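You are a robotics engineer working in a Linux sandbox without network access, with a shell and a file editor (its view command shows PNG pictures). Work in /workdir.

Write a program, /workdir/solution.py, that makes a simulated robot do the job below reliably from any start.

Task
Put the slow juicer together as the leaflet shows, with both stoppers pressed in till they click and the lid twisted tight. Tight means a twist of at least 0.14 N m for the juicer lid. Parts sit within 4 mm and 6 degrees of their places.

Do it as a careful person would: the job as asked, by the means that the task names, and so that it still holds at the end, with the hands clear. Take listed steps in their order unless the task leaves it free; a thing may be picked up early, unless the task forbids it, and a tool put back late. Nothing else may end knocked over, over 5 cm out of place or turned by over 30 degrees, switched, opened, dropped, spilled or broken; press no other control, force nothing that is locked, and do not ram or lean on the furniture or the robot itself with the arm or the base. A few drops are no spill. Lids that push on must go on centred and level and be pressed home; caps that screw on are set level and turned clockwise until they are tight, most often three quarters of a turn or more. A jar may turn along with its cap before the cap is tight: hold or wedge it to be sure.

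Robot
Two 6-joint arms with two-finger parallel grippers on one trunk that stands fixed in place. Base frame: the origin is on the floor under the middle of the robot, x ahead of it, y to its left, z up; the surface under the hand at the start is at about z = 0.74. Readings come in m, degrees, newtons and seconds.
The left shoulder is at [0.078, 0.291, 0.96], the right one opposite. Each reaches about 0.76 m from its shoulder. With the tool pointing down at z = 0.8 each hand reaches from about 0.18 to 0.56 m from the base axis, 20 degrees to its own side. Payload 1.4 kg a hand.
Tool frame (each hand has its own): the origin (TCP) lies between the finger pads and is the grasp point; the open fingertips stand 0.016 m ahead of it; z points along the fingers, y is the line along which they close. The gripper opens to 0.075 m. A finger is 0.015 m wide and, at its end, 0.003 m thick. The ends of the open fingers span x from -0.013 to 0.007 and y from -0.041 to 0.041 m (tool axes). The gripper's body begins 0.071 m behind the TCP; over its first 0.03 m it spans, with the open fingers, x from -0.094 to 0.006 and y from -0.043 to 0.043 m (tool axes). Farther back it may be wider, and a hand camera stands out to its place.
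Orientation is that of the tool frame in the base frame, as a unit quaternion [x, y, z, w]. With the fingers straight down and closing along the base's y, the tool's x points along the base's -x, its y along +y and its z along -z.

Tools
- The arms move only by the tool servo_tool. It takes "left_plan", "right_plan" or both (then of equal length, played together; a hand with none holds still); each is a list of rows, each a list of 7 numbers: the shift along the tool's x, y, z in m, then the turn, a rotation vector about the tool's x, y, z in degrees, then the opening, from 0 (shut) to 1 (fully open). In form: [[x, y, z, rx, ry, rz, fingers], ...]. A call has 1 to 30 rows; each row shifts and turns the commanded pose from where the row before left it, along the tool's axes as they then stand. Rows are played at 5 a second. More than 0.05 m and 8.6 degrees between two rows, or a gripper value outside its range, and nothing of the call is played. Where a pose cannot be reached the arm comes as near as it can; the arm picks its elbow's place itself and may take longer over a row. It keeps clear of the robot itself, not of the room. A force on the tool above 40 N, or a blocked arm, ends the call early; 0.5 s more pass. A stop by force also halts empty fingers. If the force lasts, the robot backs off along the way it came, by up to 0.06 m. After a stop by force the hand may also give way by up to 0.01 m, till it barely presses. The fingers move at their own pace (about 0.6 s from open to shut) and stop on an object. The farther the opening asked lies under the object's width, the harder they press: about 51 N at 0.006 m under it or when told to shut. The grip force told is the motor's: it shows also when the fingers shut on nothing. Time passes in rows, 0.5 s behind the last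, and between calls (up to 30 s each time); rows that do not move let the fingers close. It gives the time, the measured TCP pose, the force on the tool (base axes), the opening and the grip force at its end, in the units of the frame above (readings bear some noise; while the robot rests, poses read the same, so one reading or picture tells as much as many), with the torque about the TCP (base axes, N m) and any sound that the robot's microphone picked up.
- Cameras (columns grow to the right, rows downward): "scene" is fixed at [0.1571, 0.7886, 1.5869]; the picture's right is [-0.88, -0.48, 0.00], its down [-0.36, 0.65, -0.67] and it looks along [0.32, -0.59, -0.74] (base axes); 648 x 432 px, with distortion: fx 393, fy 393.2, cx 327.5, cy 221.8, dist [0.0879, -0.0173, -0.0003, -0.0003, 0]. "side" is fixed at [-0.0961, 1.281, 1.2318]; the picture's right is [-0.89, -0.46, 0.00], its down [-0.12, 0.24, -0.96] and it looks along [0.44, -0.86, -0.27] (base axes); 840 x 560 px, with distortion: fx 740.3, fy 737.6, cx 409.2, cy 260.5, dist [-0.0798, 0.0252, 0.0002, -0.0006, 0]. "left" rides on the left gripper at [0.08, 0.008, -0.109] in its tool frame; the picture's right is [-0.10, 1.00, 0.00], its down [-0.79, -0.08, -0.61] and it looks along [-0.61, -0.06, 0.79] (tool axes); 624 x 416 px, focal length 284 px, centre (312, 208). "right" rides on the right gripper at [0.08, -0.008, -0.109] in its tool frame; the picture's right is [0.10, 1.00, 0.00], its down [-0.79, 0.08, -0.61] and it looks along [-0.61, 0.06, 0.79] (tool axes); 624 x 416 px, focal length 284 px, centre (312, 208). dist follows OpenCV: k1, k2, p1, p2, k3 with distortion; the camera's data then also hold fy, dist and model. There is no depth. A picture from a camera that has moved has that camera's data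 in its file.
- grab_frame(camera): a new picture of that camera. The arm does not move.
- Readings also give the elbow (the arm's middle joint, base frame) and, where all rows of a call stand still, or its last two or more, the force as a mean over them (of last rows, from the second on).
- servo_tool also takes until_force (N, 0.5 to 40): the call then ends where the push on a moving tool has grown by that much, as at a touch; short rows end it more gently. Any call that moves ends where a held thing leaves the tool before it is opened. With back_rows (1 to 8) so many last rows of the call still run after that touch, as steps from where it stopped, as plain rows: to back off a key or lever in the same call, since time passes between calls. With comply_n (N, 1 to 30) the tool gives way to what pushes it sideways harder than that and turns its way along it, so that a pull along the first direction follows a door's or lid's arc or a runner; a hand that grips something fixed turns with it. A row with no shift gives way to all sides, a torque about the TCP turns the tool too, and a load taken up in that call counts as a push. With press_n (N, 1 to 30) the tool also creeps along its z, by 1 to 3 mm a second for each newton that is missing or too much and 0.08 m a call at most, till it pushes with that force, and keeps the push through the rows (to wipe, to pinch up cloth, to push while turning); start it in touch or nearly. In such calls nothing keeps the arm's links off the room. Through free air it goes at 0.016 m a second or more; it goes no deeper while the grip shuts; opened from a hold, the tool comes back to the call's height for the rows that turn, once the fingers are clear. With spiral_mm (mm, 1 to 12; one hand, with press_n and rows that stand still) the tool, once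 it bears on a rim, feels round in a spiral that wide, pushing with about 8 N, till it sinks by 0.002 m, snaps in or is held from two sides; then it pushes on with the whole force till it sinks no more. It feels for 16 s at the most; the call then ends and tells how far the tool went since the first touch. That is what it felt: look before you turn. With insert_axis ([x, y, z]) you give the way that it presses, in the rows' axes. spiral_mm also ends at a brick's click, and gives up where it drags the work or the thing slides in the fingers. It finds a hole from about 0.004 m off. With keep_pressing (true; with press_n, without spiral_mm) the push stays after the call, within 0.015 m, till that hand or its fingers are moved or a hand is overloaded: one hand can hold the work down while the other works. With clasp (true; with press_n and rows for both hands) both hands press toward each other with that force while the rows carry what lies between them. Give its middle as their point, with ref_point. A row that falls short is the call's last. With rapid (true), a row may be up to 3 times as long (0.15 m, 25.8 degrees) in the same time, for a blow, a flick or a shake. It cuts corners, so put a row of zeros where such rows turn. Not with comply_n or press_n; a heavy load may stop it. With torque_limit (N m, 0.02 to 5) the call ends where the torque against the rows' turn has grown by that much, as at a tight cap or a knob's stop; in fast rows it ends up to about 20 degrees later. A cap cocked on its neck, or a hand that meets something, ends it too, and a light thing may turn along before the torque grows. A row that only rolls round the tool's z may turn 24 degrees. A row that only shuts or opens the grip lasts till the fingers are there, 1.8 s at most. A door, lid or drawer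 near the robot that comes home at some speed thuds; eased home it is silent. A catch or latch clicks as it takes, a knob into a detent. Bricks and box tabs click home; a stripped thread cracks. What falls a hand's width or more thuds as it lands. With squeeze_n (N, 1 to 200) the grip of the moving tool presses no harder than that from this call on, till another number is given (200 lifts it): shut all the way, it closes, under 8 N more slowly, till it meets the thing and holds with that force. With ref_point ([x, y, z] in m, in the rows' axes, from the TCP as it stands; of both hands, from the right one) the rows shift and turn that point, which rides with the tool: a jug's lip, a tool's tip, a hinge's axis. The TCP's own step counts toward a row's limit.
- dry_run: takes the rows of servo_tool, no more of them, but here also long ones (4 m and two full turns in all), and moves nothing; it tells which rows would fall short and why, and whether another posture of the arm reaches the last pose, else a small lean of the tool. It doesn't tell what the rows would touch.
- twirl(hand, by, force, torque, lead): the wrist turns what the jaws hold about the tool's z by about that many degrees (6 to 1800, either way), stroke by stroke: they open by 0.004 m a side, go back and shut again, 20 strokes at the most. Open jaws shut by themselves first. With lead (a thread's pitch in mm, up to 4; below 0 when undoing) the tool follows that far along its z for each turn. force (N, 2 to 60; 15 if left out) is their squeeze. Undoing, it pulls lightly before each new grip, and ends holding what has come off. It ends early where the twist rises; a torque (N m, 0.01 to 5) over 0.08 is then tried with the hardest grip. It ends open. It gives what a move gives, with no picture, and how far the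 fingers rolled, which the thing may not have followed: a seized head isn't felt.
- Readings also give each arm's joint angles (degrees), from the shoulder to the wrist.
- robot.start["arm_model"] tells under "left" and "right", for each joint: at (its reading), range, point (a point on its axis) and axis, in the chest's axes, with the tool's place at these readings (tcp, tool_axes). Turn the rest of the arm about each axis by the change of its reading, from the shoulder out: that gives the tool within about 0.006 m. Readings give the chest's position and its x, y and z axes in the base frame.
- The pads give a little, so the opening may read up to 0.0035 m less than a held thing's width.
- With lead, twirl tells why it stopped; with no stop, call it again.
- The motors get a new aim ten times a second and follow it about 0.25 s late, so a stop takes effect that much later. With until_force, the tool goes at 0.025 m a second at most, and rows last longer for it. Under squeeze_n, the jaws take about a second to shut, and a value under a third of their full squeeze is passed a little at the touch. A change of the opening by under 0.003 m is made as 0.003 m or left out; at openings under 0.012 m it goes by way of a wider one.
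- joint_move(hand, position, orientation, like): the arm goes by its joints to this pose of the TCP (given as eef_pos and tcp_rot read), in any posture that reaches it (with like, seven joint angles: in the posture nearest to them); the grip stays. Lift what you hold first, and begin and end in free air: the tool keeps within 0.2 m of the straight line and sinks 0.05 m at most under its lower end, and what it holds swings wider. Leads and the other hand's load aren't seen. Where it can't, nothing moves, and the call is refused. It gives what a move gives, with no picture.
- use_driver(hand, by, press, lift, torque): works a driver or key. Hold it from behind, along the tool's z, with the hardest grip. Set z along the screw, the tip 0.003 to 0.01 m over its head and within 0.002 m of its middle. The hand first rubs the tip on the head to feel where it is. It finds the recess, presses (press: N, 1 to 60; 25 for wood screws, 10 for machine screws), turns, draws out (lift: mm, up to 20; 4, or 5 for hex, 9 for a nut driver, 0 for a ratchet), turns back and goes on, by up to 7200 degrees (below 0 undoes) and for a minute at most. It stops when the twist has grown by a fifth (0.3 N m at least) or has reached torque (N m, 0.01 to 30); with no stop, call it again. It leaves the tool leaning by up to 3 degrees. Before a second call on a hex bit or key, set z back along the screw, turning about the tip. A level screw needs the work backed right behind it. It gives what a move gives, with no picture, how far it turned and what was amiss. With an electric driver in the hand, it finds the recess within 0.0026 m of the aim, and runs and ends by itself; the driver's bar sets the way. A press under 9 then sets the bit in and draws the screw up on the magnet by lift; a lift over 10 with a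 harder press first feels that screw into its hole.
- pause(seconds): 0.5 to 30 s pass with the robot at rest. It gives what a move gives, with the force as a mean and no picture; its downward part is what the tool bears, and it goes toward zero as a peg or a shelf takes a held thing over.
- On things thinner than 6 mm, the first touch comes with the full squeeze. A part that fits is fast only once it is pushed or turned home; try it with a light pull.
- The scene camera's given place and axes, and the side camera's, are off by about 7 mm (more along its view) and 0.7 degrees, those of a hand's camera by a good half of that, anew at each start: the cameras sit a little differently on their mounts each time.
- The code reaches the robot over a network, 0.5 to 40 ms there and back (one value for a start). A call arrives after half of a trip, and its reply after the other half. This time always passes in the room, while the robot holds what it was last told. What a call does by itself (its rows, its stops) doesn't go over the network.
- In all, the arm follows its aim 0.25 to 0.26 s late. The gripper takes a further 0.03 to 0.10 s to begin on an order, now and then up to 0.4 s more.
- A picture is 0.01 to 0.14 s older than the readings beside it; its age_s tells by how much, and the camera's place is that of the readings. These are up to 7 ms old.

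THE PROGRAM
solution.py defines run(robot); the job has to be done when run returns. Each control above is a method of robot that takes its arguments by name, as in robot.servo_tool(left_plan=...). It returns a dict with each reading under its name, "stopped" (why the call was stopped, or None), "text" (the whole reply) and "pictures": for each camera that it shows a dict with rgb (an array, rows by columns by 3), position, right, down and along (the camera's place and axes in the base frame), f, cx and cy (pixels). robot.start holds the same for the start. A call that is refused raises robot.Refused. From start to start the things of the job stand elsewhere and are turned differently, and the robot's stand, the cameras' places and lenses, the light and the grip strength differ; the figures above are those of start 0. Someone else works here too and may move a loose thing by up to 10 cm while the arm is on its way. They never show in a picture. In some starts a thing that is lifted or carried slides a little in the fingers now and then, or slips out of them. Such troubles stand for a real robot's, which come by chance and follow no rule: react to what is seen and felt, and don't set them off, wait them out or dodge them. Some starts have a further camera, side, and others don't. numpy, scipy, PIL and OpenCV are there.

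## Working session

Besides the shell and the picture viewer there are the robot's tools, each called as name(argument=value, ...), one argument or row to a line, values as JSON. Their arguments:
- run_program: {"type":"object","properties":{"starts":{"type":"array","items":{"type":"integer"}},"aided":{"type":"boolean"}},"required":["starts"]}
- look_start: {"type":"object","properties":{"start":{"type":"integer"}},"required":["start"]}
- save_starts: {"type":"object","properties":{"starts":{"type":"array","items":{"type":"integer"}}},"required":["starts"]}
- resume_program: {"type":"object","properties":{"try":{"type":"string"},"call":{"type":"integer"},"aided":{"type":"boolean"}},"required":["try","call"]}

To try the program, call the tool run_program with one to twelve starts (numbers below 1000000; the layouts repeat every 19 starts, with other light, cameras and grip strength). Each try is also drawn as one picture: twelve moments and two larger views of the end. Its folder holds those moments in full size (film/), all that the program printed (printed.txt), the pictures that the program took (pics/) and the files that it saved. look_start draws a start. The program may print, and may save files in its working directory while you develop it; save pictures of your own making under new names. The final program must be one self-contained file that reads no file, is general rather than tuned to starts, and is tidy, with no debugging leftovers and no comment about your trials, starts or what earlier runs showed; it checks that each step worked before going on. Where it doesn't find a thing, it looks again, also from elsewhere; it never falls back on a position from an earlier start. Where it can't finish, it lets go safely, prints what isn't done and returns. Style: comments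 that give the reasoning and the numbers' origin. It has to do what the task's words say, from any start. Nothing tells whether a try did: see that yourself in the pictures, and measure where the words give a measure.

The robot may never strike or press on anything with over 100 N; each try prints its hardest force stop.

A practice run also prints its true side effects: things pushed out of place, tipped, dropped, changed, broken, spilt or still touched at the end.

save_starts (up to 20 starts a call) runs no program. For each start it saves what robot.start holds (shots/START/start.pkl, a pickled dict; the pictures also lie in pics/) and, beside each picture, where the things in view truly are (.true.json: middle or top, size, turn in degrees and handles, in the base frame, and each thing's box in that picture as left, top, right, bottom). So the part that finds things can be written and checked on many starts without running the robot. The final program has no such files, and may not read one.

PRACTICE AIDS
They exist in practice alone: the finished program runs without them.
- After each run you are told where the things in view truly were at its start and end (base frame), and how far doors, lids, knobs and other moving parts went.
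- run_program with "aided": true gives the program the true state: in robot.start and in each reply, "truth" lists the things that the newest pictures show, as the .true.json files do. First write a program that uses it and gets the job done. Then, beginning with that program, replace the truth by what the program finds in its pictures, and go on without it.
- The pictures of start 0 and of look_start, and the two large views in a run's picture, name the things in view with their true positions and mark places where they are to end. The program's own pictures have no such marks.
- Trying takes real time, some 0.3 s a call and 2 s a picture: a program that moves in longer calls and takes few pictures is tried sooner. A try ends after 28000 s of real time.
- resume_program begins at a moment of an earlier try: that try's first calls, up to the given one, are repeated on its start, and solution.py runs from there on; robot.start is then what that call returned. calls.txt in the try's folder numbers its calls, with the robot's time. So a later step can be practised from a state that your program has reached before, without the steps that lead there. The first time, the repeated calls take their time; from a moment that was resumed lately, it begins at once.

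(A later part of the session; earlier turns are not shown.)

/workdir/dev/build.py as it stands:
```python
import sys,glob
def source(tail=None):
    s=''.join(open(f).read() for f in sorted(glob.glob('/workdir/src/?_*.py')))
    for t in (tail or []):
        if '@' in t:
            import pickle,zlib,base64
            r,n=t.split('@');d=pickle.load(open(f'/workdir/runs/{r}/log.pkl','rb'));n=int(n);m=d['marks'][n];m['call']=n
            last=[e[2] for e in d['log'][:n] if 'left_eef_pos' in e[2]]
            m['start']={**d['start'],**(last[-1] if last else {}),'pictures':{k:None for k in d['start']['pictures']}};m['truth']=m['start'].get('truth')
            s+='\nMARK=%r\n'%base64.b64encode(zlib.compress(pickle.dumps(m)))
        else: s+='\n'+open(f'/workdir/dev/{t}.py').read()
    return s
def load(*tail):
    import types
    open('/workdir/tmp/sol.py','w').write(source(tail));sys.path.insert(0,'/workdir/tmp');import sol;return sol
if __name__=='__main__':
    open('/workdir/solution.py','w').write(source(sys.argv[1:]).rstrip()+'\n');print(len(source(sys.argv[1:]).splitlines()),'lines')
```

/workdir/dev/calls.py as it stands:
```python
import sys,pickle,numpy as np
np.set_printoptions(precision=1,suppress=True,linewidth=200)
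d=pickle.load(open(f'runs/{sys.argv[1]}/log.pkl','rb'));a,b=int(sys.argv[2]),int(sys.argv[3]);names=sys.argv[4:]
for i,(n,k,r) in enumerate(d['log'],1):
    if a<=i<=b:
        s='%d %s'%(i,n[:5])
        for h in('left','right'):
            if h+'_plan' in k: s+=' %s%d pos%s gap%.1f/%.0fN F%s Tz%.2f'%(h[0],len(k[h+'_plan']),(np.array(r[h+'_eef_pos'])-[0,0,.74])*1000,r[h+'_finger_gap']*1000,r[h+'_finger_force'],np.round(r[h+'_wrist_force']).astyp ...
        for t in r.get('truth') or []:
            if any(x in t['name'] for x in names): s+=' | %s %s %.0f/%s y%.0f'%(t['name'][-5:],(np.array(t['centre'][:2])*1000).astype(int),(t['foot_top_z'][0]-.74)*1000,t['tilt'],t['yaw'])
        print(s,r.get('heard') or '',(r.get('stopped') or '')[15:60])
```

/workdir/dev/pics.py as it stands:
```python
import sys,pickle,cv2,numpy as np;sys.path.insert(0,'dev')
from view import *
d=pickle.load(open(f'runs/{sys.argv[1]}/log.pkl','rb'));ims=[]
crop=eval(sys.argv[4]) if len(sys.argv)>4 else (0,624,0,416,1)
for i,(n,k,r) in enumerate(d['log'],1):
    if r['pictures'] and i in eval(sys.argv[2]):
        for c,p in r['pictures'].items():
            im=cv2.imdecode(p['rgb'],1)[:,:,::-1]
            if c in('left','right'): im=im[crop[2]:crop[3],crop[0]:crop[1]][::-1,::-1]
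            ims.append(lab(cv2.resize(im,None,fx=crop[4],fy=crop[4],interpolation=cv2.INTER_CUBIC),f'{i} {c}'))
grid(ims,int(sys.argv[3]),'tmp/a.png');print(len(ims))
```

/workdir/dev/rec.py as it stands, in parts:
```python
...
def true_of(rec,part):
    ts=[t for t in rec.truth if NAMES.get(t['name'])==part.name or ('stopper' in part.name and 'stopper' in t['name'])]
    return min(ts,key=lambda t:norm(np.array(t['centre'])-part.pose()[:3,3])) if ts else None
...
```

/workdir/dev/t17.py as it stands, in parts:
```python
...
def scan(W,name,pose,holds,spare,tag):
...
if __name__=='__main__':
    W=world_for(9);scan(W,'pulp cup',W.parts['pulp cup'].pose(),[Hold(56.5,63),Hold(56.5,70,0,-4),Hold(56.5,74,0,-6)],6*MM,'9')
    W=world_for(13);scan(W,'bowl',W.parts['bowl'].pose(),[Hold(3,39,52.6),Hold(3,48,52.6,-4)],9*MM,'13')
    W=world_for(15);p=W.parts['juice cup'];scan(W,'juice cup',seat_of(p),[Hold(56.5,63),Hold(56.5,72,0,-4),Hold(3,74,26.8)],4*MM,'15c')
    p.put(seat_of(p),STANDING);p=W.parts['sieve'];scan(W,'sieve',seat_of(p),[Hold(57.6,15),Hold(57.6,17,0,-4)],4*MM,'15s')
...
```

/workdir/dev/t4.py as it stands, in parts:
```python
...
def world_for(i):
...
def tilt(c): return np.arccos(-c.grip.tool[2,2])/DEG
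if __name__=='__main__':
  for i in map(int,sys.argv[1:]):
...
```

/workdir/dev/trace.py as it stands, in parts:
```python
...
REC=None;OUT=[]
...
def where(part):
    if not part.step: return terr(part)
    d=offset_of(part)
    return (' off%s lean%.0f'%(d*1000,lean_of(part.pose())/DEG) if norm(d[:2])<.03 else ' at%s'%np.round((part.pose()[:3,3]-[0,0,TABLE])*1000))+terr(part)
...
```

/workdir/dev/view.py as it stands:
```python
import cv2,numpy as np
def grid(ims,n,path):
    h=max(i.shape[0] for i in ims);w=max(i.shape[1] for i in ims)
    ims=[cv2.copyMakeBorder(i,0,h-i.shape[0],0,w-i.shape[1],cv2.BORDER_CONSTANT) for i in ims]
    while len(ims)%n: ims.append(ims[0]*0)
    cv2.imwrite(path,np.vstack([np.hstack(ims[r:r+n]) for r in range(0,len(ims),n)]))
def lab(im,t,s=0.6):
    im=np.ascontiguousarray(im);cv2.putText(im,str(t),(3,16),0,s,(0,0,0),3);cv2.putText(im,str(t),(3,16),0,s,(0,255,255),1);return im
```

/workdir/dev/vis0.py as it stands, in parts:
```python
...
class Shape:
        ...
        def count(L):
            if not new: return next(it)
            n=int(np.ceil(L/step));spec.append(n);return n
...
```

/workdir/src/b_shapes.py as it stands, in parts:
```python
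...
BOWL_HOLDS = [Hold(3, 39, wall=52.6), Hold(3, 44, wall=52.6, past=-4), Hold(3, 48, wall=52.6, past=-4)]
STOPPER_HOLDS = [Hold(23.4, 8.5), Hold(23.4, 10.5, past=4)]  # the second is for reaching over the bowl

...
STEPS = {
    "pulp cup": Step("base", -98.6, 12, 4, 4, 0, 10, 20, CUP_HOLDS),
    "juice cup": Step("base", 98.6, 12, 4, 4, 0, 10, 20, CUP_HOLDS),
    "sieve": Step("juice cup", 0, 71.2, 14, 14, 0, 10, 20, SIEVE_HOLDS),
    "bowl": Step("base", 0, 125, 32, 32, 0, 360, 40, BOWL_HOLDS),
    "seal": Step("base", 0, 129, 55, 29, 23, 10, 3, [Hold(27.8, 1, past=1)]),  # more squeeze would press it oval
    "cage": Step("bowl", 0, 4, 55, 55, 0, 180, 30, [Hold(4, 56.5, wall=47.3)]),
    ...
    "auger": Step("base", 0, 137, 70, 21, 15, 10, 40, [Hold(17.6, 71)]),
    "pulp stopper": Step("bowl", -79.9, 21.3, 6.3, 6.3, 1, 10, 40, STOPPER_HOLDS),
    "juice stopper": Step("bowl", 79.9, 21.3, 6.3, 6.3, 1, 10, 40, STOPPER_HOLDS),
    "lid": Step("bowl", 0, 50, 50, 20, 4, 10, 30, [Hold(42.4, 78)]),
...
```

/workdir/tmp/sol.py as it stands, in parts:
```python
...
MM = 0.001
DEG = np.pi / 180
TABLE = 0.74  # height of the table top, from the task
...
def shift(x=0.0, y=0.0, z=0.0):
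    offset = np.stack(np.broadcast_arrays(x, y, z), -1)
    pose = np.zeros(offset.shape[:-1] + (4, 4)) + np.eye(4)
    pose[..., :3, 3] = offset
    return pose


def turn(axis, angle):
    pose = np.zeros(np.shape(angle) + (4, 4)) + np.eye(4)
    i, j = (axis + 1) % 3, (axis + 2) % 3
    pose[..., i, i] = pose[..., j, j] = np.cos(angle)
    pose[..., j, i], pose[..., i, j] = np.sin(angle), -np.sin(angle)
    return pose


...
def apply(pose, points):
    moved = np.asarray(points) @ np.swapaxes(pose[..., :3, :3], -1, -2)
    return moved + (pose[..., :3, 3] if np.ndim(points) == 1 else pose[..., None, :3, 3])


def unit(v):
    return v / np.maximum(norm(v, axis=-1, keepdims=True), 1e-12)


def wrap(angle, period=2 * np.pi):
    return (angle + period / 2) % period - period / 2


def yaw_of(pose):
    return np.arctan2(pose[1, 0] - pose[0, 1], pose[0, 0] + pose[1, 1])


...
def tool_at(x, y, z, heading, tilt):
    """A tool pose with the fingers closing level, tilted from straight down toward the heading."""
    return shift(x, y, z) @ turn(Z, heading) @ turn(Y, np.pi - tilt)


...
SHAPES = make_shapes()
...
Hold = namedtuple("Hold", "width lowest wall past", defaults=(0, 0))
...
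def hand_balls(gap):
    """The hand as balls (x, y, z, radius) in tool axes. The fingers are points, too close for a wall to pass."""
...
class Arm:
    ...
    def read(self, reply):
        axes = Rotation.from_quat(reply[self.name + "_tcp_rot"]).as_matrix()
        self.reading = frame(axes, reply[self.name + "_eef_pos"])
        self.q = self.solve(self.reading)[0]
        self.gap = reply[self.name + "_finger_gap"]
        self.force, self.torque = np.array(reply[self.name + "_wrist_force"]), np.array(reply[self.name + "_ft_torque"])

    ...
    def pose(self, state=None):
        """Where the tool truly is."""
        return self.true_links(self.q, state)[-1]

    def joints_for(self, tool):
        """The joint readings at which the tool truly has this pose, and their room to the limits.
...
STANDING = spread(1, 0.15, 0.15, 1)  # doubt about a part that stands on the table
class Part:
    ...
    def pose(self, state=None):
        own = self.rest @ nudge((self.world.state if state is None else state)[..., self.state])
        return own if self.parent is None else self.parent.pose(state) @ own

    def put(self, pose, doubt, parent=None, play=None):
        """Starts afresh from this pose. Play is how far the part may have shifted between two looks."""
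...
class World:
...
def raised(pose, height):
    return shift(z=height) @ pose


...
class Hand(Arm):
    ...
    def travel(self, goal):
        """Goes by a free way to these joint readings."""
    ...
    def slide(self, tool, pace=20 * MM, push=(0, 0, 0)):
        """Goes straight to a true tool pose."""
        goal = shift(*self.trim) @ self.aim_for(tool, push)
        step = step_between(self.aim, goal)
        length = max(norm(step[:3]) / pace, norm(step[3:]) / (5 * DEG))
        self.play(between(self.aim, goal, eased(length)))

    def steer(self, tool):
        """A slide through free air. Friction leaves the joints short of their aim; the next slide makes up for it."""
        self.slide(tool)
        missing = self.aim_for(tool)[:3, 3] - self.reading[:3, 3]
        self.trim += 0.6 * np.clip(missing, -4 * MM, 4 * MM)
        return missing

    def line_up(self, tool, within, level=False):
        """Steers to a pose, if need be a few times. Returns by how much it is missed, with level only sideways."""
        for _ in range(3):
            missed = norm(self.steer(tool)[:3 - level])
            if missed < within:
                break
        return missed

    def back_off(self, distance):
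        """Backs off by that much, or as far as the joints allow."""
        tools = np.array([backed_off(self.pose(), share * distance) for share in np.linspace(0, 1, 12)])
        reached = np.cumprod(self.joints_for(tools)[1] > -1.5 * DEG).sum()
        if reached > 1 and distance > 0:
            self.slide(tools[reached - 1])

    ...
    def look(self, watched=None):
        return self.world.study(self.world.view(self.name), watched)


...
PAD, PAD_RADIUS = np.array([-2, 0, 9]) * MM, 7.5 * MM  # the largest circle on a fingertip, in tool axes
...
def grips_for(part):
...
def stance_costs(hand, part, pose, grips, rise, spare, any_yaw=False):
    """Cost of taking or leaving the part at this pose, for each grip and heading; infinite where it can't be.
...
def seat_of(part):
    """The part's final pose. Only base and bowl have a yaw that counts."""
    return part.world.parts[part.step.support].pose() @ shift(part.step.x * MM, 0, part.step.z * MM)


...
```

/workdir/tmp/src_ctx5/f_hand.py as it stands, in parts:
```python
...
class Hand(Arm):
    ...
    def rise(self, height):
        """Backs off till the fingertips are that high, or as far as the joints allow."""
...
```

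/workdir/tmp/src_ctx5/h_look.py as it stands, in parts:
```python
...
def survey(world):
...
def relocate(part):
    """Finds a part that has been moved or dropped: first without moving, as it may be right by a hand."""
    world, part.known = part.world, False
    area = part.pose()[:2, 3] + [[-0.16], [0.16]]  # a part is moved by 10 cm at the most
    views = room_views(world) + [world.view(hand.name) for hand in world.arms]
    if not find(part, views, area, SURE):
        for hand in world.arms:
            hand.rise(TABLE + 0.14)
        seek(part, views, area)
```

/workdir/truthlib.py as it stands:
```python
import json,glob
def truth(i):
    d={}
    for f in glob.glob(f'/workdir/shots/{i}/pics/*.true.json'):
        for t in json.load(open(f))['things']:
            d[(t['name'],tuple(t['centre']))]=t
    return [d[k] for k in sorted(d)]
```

```bash
cd /workdir && grep -h "== .* seal" runs/02[34]*/trace.txt | head -12; grep -A12 "== .* seal" runs/024_start38/trace.txt | grep -E "finished|look 2|moved" | cut -c1-150; cat > dev/t22.py <<'E'
from t17 import *
for i in map(int,sys.argv[1:]):
    W=world_for(i)
    for n in('pulp cup','juice cup','sieve','bowl'): W.parts[n].put(seat_of(W.parts[n]),STANDING)
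    p=W.parts['seal'];W.arms=W.arms
    print(i,[round(norm(h.shoulder[:2]-W.base.pose()[:2,3])*1000) for h in W.arms])
    import io,contextlib
    f=io.StringIO()
    with contextlib.redirect_stdout(f):
        scan(W,'seal',seat_of(p),[Hold(27,1,0,1)],0,'shut');scan(W,'seal',seat_of(p),[Hold(27,1,0,1),Hold(27,1.5,0,3)],2*MM,'2')
    L=[l for l in f.getvalue().splitlines() if 'left' in l];print('\n'.join(L))
E
cd dev; OMP_NUM_THREADS=1 timeout 550 python3 t22.py 0 3 6 9 15 7
```

```text
== 167 seal left tilt35 cost3.8 
== 142 seal left tilt15 cost7.3 
== 142 seal left tilt25 cost3.3 
== 165 seal left tilt30 cost3.7 
== 180 seal left tilt30 cost3.7 
== 159 seal left tilt15 cost7.0 
== 146 seal left tilt30 cost4.6 
== 143 seal right tilt15 cost7.3 
== 176 seal right tilt25 cost2.0 
== 172 seal left tilt15 cost7.4 
== 200 seal left tilt25 cost2.9 
== 152 seal left tilt15 cost6.7 
  finished 173 True  off[-5.4  2.1 -9.8] lean2 err[ -5   2 -11] foot129 tilt0 F [-2.  1. 22.] T [-1.6 -2.  -0.2]
  moved 177 seal True
0 [551, 691]
shut left (27, 1, 0, 1) n0 clear 0.0 room -0.9 tilt 20 head 0 [17. 68. 19. 73. 96. 16.]
2 left (27, 1, 0, 1) n164 clear 1.5 room 6.0 tilt 22 head 0 [17. 60. 37. 62. 96. 16.]
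2 left (27, 1.5, 0, 3) n151 clear 1.5 room 4.7 tilt 22 head 0 [17. 61. 34. 63. 96. 16.]
3 [586, 638]
shut left (27, 1, 0, 1) n0 clear 0.0 room 2.1 tilt 30 head 0 [ 27.  65.  29.  59. 103.  24.]
2 left (27, 1, 0, 1) n28 clear 1.5 room 0.4 tilt 28 head -25 [25. 67. 24. 61. 90.  0.]
2 left (27, 1.5, 0, 3) n21 clear 1.5 room 0.9 tilt 30 head 0 [ 27.  66.  25.  61. 103.  24.]
6 [581, 614]
shut left (27, 1, 0, 1) n0 clear 0.0 room 3.9 tilt 30 head 0 [ 30.  63.  33.  58. 104.  27.]
2 left (27, 1, 0, 1) n44 clear 1.5 room 0.9 tilt 28 head -45 [ 26.  66.  25.  62.  81. -17.]
2 left (27, 1.5, 0, 3) n39 clear 1.5 room 2.7 tilt 30 head 0 [ 30.  64.  30.  59. 104.  26.]
9 [597, 587]
shut left (27, 1, 0, 1) n0 clear 0.0 room 4.2 tilt 35 head 0 [ 35.  63.  33.  53. 109.  30.]
2 left (27, 1, 0, 1) n6 clear 1.0 room 0.3 tilt 30 head -38 [31. 68. 23. 59. 86. -6.]
2 left (27, 1.5, 0, 3) n0 clear 1.1 room -0.7 tilt 30 head -33 [31. 70. 19. 61. 89. -1.]
15 [617, 657]
shut left (27, 1, 0, 1) n0 clear 0.0 room 1.8 tilt 38 head 0 [ 28.  67.  28.  51. 106.  23.]
2 left (27, 1, 0, 1) n0 clear 0.0 room 1.8 tilt 38 head 0 [ 28.  67.  28.  51. 106.  23.]
2 left (27, 1.5, 0, 3) n0 clear 0.0 room 0.6 tilt 38 head 0 [ 28.  68.  24.  53. 106.  23.]
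7 [543, 622]
shut left (27, 1, 0, 1) n0 clear 0.0 room 2.6 tilt 20 head 0 [25. 63. 30. 69. 98. 24.]
2 left (27, 1, 0, 1) n208 clear 1.5 room 2.6 tilt 20 head 0 [25. 63. 30. 69. 98. 24.]
2 left (27, 1.5, 0, 3) n202 clear 1.5 room 1.3 tilt 20 head 0 [25. 64. 27. 70. 98. 24.]
```

```bash
cd /workdir && cat > dev/t22.py <<'E'
from t4 import *
W=world_for(0);p=W.parts['seal'];bowl=SHAPES['bowl']
for past in(1,3):
  for gap in(27,31,37):
    out=[]
    for t in range(15,50,5):
        t*=DEG;tool=shift(z=.004)@tool_at(past*MM,0,.001+PAD_RADIUS*(np.cos(t)+np.sin(t)),np.pi/2*0,t)@shift(*-PAD)
        b=hand_balls(gap*MM);P=apply(turn(Z,np.pi/2)@tool,b[:,:3]);r=np.hypot(P[:,0],P[:,1]);z=P[:,2]
        d=np.where(z<.058,np.where(r<.0526,.0512-r,r-.054),np.hypot(np.maximum(abs(r-.0526)-.0014,0),z-.058))-b[:,3]
        f=b[:,3]==0;pen=(.0512-r[f&(z<.058)]).min();k=np.argmin(np.where(f,1,d))
        out.append('%d: %.1f/%.1f'%(round(t/DEG),min(pen,d[f].min())/MM,d[k]/MM))
    print(past,gap,'  '.join(out))
E
cd dev; OMP_NUM_THREADS=1 timeout 550 python3 t22.py; cd ..; python3 dev/calls.py 024_start38 166 176 seal | cut -c1-150
```

```text
1 27 15: 11.5/30.0  20: 8.6/27.7  25: 5.2/25.0  30: 1.5/21.9  35: -1.3/18.4  40: -7.1/13.9  45: -13.5/9.8
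1 31 15: 9.9/30.0  20: 7.2/27.7  25: 4.2/25.0  30: 0.8/21.9  35: -2.7/18.4  40: -8.4/13.9  45: -14.6/9.8
1 37 15: 7.7/30.0  20: 5.0/27.7  25: 2.0/25.0  30: -0.4/21.9  35: -4.9/18.4  40: -10.3/13.9  45: -16.4/9.8
3 27 15: 10.8/30.2  20: 9.5/27.9  25: 6.2/25.1  30: 2.8/21.9  35: 0.1/18.4  40: -5.6/13.9  45: -11.8/9.4
3 31 15: 10.0/30.2  20: 8.2/27.9  25: 5.0/25.1  30: 1.4/21.9  35: -1.3/18.4  40: -6.9/13.9  45: -13.0/9.4
3 37 15: 8.4/30.2  20: 5.9/27.9  25: 3.1/25.1  30: 0.8/21.9  35: -3.5/18.4  40: -8.9/13.9  45: -14.8/9.4
166 grab_ |  seal [588 145] 154/0 y-126  
167 servo l1 pos[582.9 144.3 174.5] gap27.0/28N F[-3  1  1] Tz-0.02 |  seal [588 145] 154/1 y-126  
168 servo l7 pos[583.1 143.1 171.1] gap27.0/28N F[-2  0 13] Tz-0.01 |  seal [588 145] 153/0 y-126  
169 servo l5 pos[583.3 144.2 166.6] gap27.0/28N F[ 0  0 14] Tz0.01 |  seal [589 145] 149/0 y-126  
170 servo l5 pos[582.7 144.1 159.4] gap27.0/28N F[ 1 -1 15] Tz0.00 |  seal [589 145] 142/1 y-126  
171 servo l7 pos[580.8 144.4 145.2] gap27.0/28N F[ 1 -1 16] Tz-0.04 |  seal [589 145] 129/1 y-126  
172 servo l6 pos[579.2 144.  142.4] gap27.0/28N F[ 0  1 19] Tz-0.02 |  seal [589 145] 129/0 y-126  
173 servo l5 pos[578.5 144.9 140.8] gap27.2/28N F[-2  1 22] Tz-0.02 |  seal [589 145] 129/0 y-125  
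174 servo l5 pos[583.3 142.3 147.9] gap27.2/28N F[-5  3  5] Tz-0.01 |  seal [589 145] 129/0 y-125  
175 servo l1 pos[584.  142.5 150.1] gap38.0/0N F[-1  0  0] Tz0.04 |  seal [589 145] 129/0 y-126  
176 servo l5 pos[572.8 141.6 195.6] gap38.2/0N F[0 1 0] Tz-0.03 |  seal [589 145] 129/0 y-126  
```

```bash
cd /workdir && cat > dev/exp11.py <<'E'
# can the base be drawn by a ring of its tray
def _run(robot):
    W=World(robot);survey(W);b=W.base
    ring=min((apply(b.pose(),(s*.0986,0,.0099)) for s in(-1,1)),key=lambda r:min(norm(r[:2]-h.shoulder[:2]) for h in W.arms)+(r[1]<0)*.05)
    hand=min(W.arms,key=lambda h:norm(ring[:2]-h.shoulder[:2]));d=ring[:2]-hand.shoulder[:2];head=np.arctan2(d[1],d[0])
    tip=np.array([6,0,16.5])*MM
    def tool(p): return tool_at(*p,head,25*DEG)@shift(*-tip)
    hand.opening=4*MM;hand.travel(hand.joints_for(tool(ring+[0,0,.05]))[0]);hand.look(b)
    hand.steer(tool(ring+[0,0,.015]));hand.look(b);hand.line_up(tool(ring+[0,0,.002]),1*MM)
    way=np.array([-1.,0,0]) if abs(wrap(yaw_of(b.pose()),np.pi))>45*DEG else unit(np.array([-.2,1,0]))
    for s in np.arange(.02,.085,.01):
        hand.slide(tool(ring+way*s),pace=6*MM,push=(0,0,-2));robot.grab_frame(camera='scene');t=true_of(REC,b)
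        print('%.0f'%(s*1000),(apply(hand.pose(),tip)-ring)*1000,hand.force.round(0),np.array(t['centre'])*1000,t['yaw'],t['tilt'])
    hand.slide(raised(hand.pose(),.04))
def brief(): return ''
E
python3 - <<'E'
s=open('/workdir/src/h_look.py').read()
s=s.replace("hand.rise(TABLE + 0.14)","hand.back_off(TABLE + 0.14 - hand.pose()[Z, 3])");open('/workdir/src/h_look.py','w').write(s)
E
python3 dev/build.py aid rec trace exp11
```

```text
1839 lines
```

run_program(
  starts=[53,47],
  aided=true,
)

```text
start 53: the program ran to its end; ended at 92 s after 43 calls; force stops 1, the hardest at 48 N; side effects: jc base is still touched; picture: runs/026_start53/film.png
truly, at the start (base frame, m): juicer base middle [0.621, 0.042, 0.818], turned 1.0 degrees; juice cup middle [0.577, -0.338, 0.783], turned -75.0 degrees; pulp cup middle [0.326, -0.199, 0.783], turned -99.0 degrees; cup sieve middle [0.327, -0.054, 0.752], turned 159.0 degrees; juicer bowl middle [0.712, 0.285, 0.769], turned 178.0 degrees; shaft seal middle [0.419, -0.272, 0.744], turned -45.0 degrees; wiper cage middle [0.418, 0.274, 0.773], turned 5.0 degrees; juicing screen middle [0.49, 0.454, 0.779], turned -140.0 degrees; auger middle [0.365, 0.075, 0.784], turned 49.0 degrees; hopper middle [0.477, -0.485, 0.762], turned 124.0 degrees; pusher middle [0.492, -0.369, 0.788], turned 129.0 degrees; spout stopper middle [0.376, -0.394, 0.75], turned 72.0 degrees; spout stopper middle [0.353, -0.345, 0.75], turned 106.0 degrees; juicer lid middle [0.478, -0.131, 0.792], turned 97.0 degrees
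truly, at the end (base frame, m): juicer base middle [0.621, 0.042, 0.818], turned 1.0 degrees; juice cup middle [0.577, -0.338, 0.783], turned -75.0 degrees; pulp cup middle [0.326, -0.199, 0.783], turned -99.0 degrees; cup sieve middle [0.327, -0.054, 0.752], turned 159.0 degrees; juicer bowl middle [0.712, 0.285, 0.769], turned 178.0 degrees; shaft seal middle [0.419, -0.272, 0.744], turned -45.0 degrees; wiper cage middle [0.418, 0.274, 0.773], turned 5.0 degrees; juicing screen middle [0.49, 0.454, 0.779], turned -140.0 degrees; auger middle [0.365, 0.075, 0.784], turned 49.0 degrees; hopper middle [0.477, -0.485, 0.762], turned 124.0 degrees; pusher middle [0.492, -0.369, 0.788], turned 129.0 degrees; spout stopper middle [0.376, -0.394, 0.75], turned 72.0 degrees; spout stopper middle [0.353, -0.345, 0.75], turned 106.0 degrees; juicer lid middle [0.478, -0.131, 0.792], turned 97.0 degrees; juicer leaflet middle [0.743, -0.287, 0.873], turned -88.0 degrees

calls 43 real 88 cpu 36

start 47: the program ran to its end; ended at 106 s after 60 calls; force stops 0; side effects: none; picture: runs/026_start47/film.png
truly, at the start (base frame, m): juicer base middle [0.57, -0.01, 0.818], turned -90.0 degrees; juice cup middle [0.56, -0.396, 0.783], turned -105.0 degrees; pulp cup middle [0.751, 0.002, 0.783], turned 51.0 degrees; cup sieve middle [0.416, 0.004, 0.752], turned 71.0 degrees; juicer bowl middle [0.739, 0.33, 0.769], turned 42.0 degrees; shaft seal middle [0.402, -0.34, 0.744], turned -1.0 degrees; wiper cage middle [0.429, 0.241, 0.773], turned -107.0 degrees; juicing screen middle [0.451, 0.371, 0.779], turned -80.0 degrees; auger middle [0.418, -0.12, 0.784], turned 9.0 degrees; hopper middle [0.414, -0.235, 0.762], turned -35.0 degrees; pusher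 middle [0.369, -0.404, 0.788], turned 49.0 degrees; spout stopper middle [0.454, -0.407, 0.75], turned 59.0 degrees; spout stopper middle [0.539, -0.256, 0.75], turned -150.0 degrees; juicer lid middle [0.656, -0.27, 0.792], turned -6.0 degrees
truly, at the end (base frame, m): juicer base middle [0.569, -0.01, 0.818], turned -89.0 degrees; juice cup middle [0.56, -0.396, 0.783], turned -105.0 degrees; pulp cup middle [0.751, 0.002, 0.783], turned 51.0 degrees; cup sieve middle [0.416, 0.004, 0.752], turned 71.0 degrees; juicer bowl middle [0.739, 0.33, 0.769], turned 42.0 degrees; shaft seal middle [0.402, -0.34, 0.744], turned -1.0 degrees; wiper cage middle [0.429, 0.241, 0.773], turned -107.0 degrees; juicing screen middle [0.451, 0.371, 0.779], turned -80.0 degrees; auger middle [0.418, -0.12, 0.784], turned 9.0 degrees; hopper middle [0.414, -0.235, 0.762], turned -35.0 degrees; pusher middle [0.369, -0.404, 0.788], turned 49.0 degrees; spout stopper middle [0.454, -0.407, 0.75], turned 59.0 degrees; spout stopper middle [0.539, -0.256, 0.75], turned -150.0 degrees; juicer lid middle [0.656, -0.27, 0.792], turned -6.0 degrees
20 [-1.6 -4.9  2.9] [ 6. -0.  7.] [570. -10. 818.] -90.0 0
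30 [-12.1  -3.1   1.1] [ 5. -1.  4.] [570. -10. 818.] -90.0 0
40 [-21.9  -0.6   1.1] [ 6. -1.  4.] [570. -10. 818.] -90.0 0
50 [-28.9   0.6   1. ] [ 8. -0.  3.] [570. -10. 818.] -90.0 0
60 [-31.4   0.7   3.1] [ 9.  1. -0.] [569. -10. 818.] -90.0 0
70 [-40.3   0.7   6.2] [5. 0. 5.] [569. -10. 818.] -89.0 0
80 [-63.5   0.8   1.7] [ 6. -1.  3.] [569. -10. 818.] -89.0 0

calls 60 real 103 cpu 36
```

```bash
cd /workdir && cat runs/026_start53/trace.txt | cut -c1-200; python3 dev/calls.py 026_start53 38 43 base | cut -c1-170; python3 dev/calls.py 026_start47 38 60 base | grep -v grab | cut -c1-170; python3 dev/pics.py 026_start53 "[40,42]" 2
```

```text
   [43] stopped in row 3 (left hand): the force on the tool passed its limit at 48 N (the readings 
END stopped in row 3 (left hand): the force on the tool passed its limit at 48 N (the readings are from after the stop); the commanded pose is now the measured one
38 servo r17 pos[ 221.3 -500.9  281.1] gap4.3/0N F[ 1 -2  1] Tz-0.03 |  base [621  42] 0/0 y1  
39 servo l24 pos[523.8  42.7  77.4] gap4.3/0N F[-3  1  0] Tz-0.01 |  base [621  42] 0/0 y1  
40 grab_ |  base [621  42] 0/0 y1  
41 servo l4 pos[525.6  44.7  59.9] gap4.3/0N F[-15   7  28] Tz0.26 |  base [621  42] 0/0 y1  
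42 grab_ |  base [621  42] 0/0 y1  
43 servo l3 pos[525.3  46.1  65.2] gap4.3/0N F[-8  2  8] Tz0.07 |  base [621  42] 0/0 y1  3 (left hand): the force on the tool passed i
38 servo r17 pos[ 221.6 -503.1  280.3] gap4.4/0N F[1 0 2] Tz-0.03 |  base [570 -10] 0/0 y-90  
39 servo l21 pos[577.6  86.2  77.8] gap4.6/0N F[-1  2  1] Tz0.01 |  base [570 -10] 0/0 y-90  
41 servo l4 pos[574.2  88.3  44. ] gap4.6/0N F[-6  2  1] Tz-0.02 |  base [570 -10] 0/0 y-90  
43 servo l3 pos[574.7  86.3  36.5] gap4.6/0N F[-1  2  7] Tz-0.13 |  base [570 -10] 0/0 y-90  
44 servo l3 pos[575.4  85.9  35.5] gap4.6/0N F[-2  2 10] Tz-0.16 |  base [570 -10] 0/0 y-90  
45 servo l3 pos[576.2  86.4  34.3] gap4.6/0N F[-3  2  9] Tz-0.13 |  base [570 -10] 0/0 y-90  
46 servo l7 pos[570.8  85.   31.4] gap4.6/0N F[6 0 7] Tz0.14 |  base [570 -10] 0/0 y-90  
48 servo l4 pos[560.2  86.5  29.6] gap4.4/0N F[ 5 -1  4] Tz0.06 |  base [570 -10] 0/0 y-90  
50 servo l4 pos[550.2  88.9  29.5] gap4.4/0N F[ 6 -1  4] Tz0.09 |  base [570 -10] 0/0 y-90  
52 servo l4 pos[542.9  90.2  29.3] gap4.6/0N F[8 0 3] Tz0.22 |  base [570 -10] 0/0 y-90  
54 servo l4 pos[539.7  90.2  31.3] gap4.4/0N F[9 1 0] Tz0.11 |  base [569 -10] 0/0 y-90  
56 servo l4 pos[530.6  90.1  34.3] gap4.4/0N F[5 0 5] Tz0.09 |  base [569 -10] 0/0 y-89  
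58 servo l4 pos[508.2  90.1  29.8] gap4.4/0N F[ 6 -1  3] Tz0.01 |  base [569 -10] 0/0 y-89  
60 servo l5 pos[506.1  96.1  62. ] gap4.6/0N F[-2  0 -1] Tz0.01 |  base [569 -10] 0/0 y-89  
2
```

View /workdir/runs/026_start53/film.png

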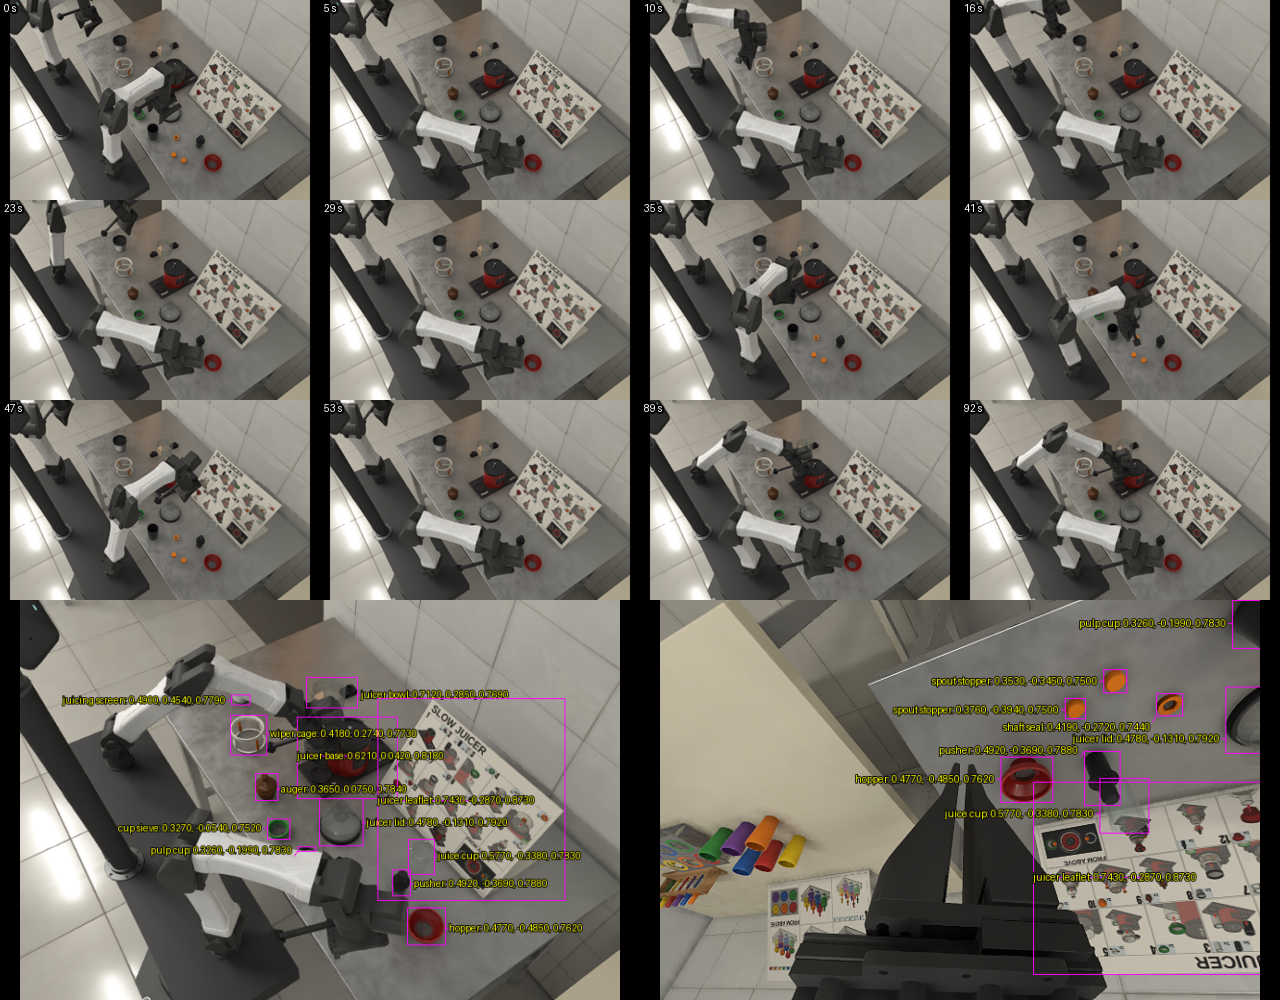

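```bash
cd /workdir && python3 - <<'E'
def sub(f,a,b,n=1):
    s=open('src/'+f).read();assert s.count(a)>=1,(f,a[:50]);open('src/'+f,'w').write(s.replace(a,b) if n==0 else s.replace(a,b,n))
sub('b_shapes.py','[Hold(27.8, 1, past=1)]),  # more squeeze would press it oval','SEAL_HOLDS),  # more squeeze would press it oval')
sub('b_shapes.py','STOPPER_HOLDS = [','SEAL_HOLDS = [Hold(27.8, 1, past=1), Hold(27.8, 2.5, past=2)]  # the second is for reaching over the bowl\'s rim\nSTOPPER_HOLDS = [')
E
cat > dev/t23.py <<'E'
from t4 import *
CRIT=['pulp cup','juice cup','sieve','seal','pulp stopper','juice stopper','lid']
def costs(W,spare=3):
    for n in STEPS: W.parts[n].known=False
    keep=[(p,p.rest) for p in W.parts.values()];out=[]
    for n in STEPS: p=W.parts[n];p.put(shift(-1,0,0),STANDING)
    for n in STEPS:
        p=W.parts[n]
        if n in CRIT:
            g=grips_for(p);c=np.array([stance_costs(h,p,seat_of(p),g,(p.step.over+15)*MM,spare*MM) for h in W.arms])+np.array([[x.cost] for x in g])
            out.append('%5.1f/%-3d'%(c.min(),np.isfinite(c).sum()))
        p.put(seat_of(p),STANDING)
    return ' '.join(out)
if __name__=='__main__':
  print(CRIT)
  for a in sys.argv[1:]:
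    i,dx,dy,dw=(list(map(int,a.split(',')))+[0,0,0])[:4];W=world_for(i);W.base.put(shift(dx*MM,dy*MM)@W.base.pose()@turn(Z,dw*DEG),STANDING);print('%-16s'%a,costs(W),flush=True)
E
cd dev; (OMP_NUM_THREADS=1 timeout 550 python3 t23.py 0 1 3 6 9 13 7 9,-30,0,20 3,-30,0,20 > ../tmp/o1 2>&1 & OMP_NUM_THREADS=1 timeout 550 python3 t23.py 15 15,-40,0,0 15,-35,20,0 15,-30,-30,22 15,-20,35,-22 15,-30,20,-15 15,0,-38,26 15,-30,30,20 > ../tmp/o2 2>&1; wait); cat ../tmp/o1 ../tmp/o2
```

```text
['pulp cup', 'juice cup', 'sieve', 'seal', 'pulp stopper', 'juice stopper', 'lid']
0                  2.3/291   2.5/175   2.2/211   5.3/7     1.8/263   2.2/194   2.2/123
1                  2.2/785   inf/0     3.4/7     3.0/25    1.8/742   5.8/7     2.1/164
3                  2.3/286   2.3/172   1.9/191   inf/0     2.0/297   1.9/184   2.4/132
6                  2.3/254   2.3/256   1.9/291   inf/0     1.8/246   1.9/270   2.4/147
9                  2.3/274   2.3/283   1.9/295   inf/0     1.9/268   1.9/268   2.4/155
13                 2.3/274   2.3/283   1.9/295   inf/0     1.9/268   1.9/268   2.4/155
7                  2.3/244   2.2/379   1.8/394   5.0/11    1.8/219   1.9/349   2.1/164
9,-30,0,20         2.2/506   2.4/199   1.9/208   6.1/5     1.8/456   1.9/195   2.2/181
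3,-30,0,20         2.3/204   2.3/389   1.8/378   5.8/5     2.0/220   1.8/346   2.2/158
['pulp cup', 'juice cup', 'sieve', 'seal', 'pulp stopper', 'juice stopper', 'lid']
15                 2.2/666   inf/0     inf/0     inf/0     1.8/568   inf/0     2.6/103
15,-40,0,0         2.2/785   inf/0     inf/0     inf/0     1.8/676   6.5/4     2.4/141
15,-35,20,0        2.2/759   inf/0     inf/0     inf/0     1.8/664   6.7/3     2.3/136
15,-30,-30,22      2.2/716   3.8/11    3.9/15    inf/0     1.8/586   3.4/20    2.5/133
15,-20,35,-22      2.2/644   inf/0     inf/0     inf/0     1.8/584   4.2/10    2.4/119
15,-30,20,-15      2.2/691   inf/0     inf/0     inf/0     1.8/632   4.7/8     2.4/132
15,0,-38,26        2.2/610   4.3/5     4.3/10    inf/0     1.9/494   3.7/16    2.8/106
15,-30,30,20       2.2/720   4.0/8     4.1/14    inf/0     1.8/591   3.5/18    2.3/132
```

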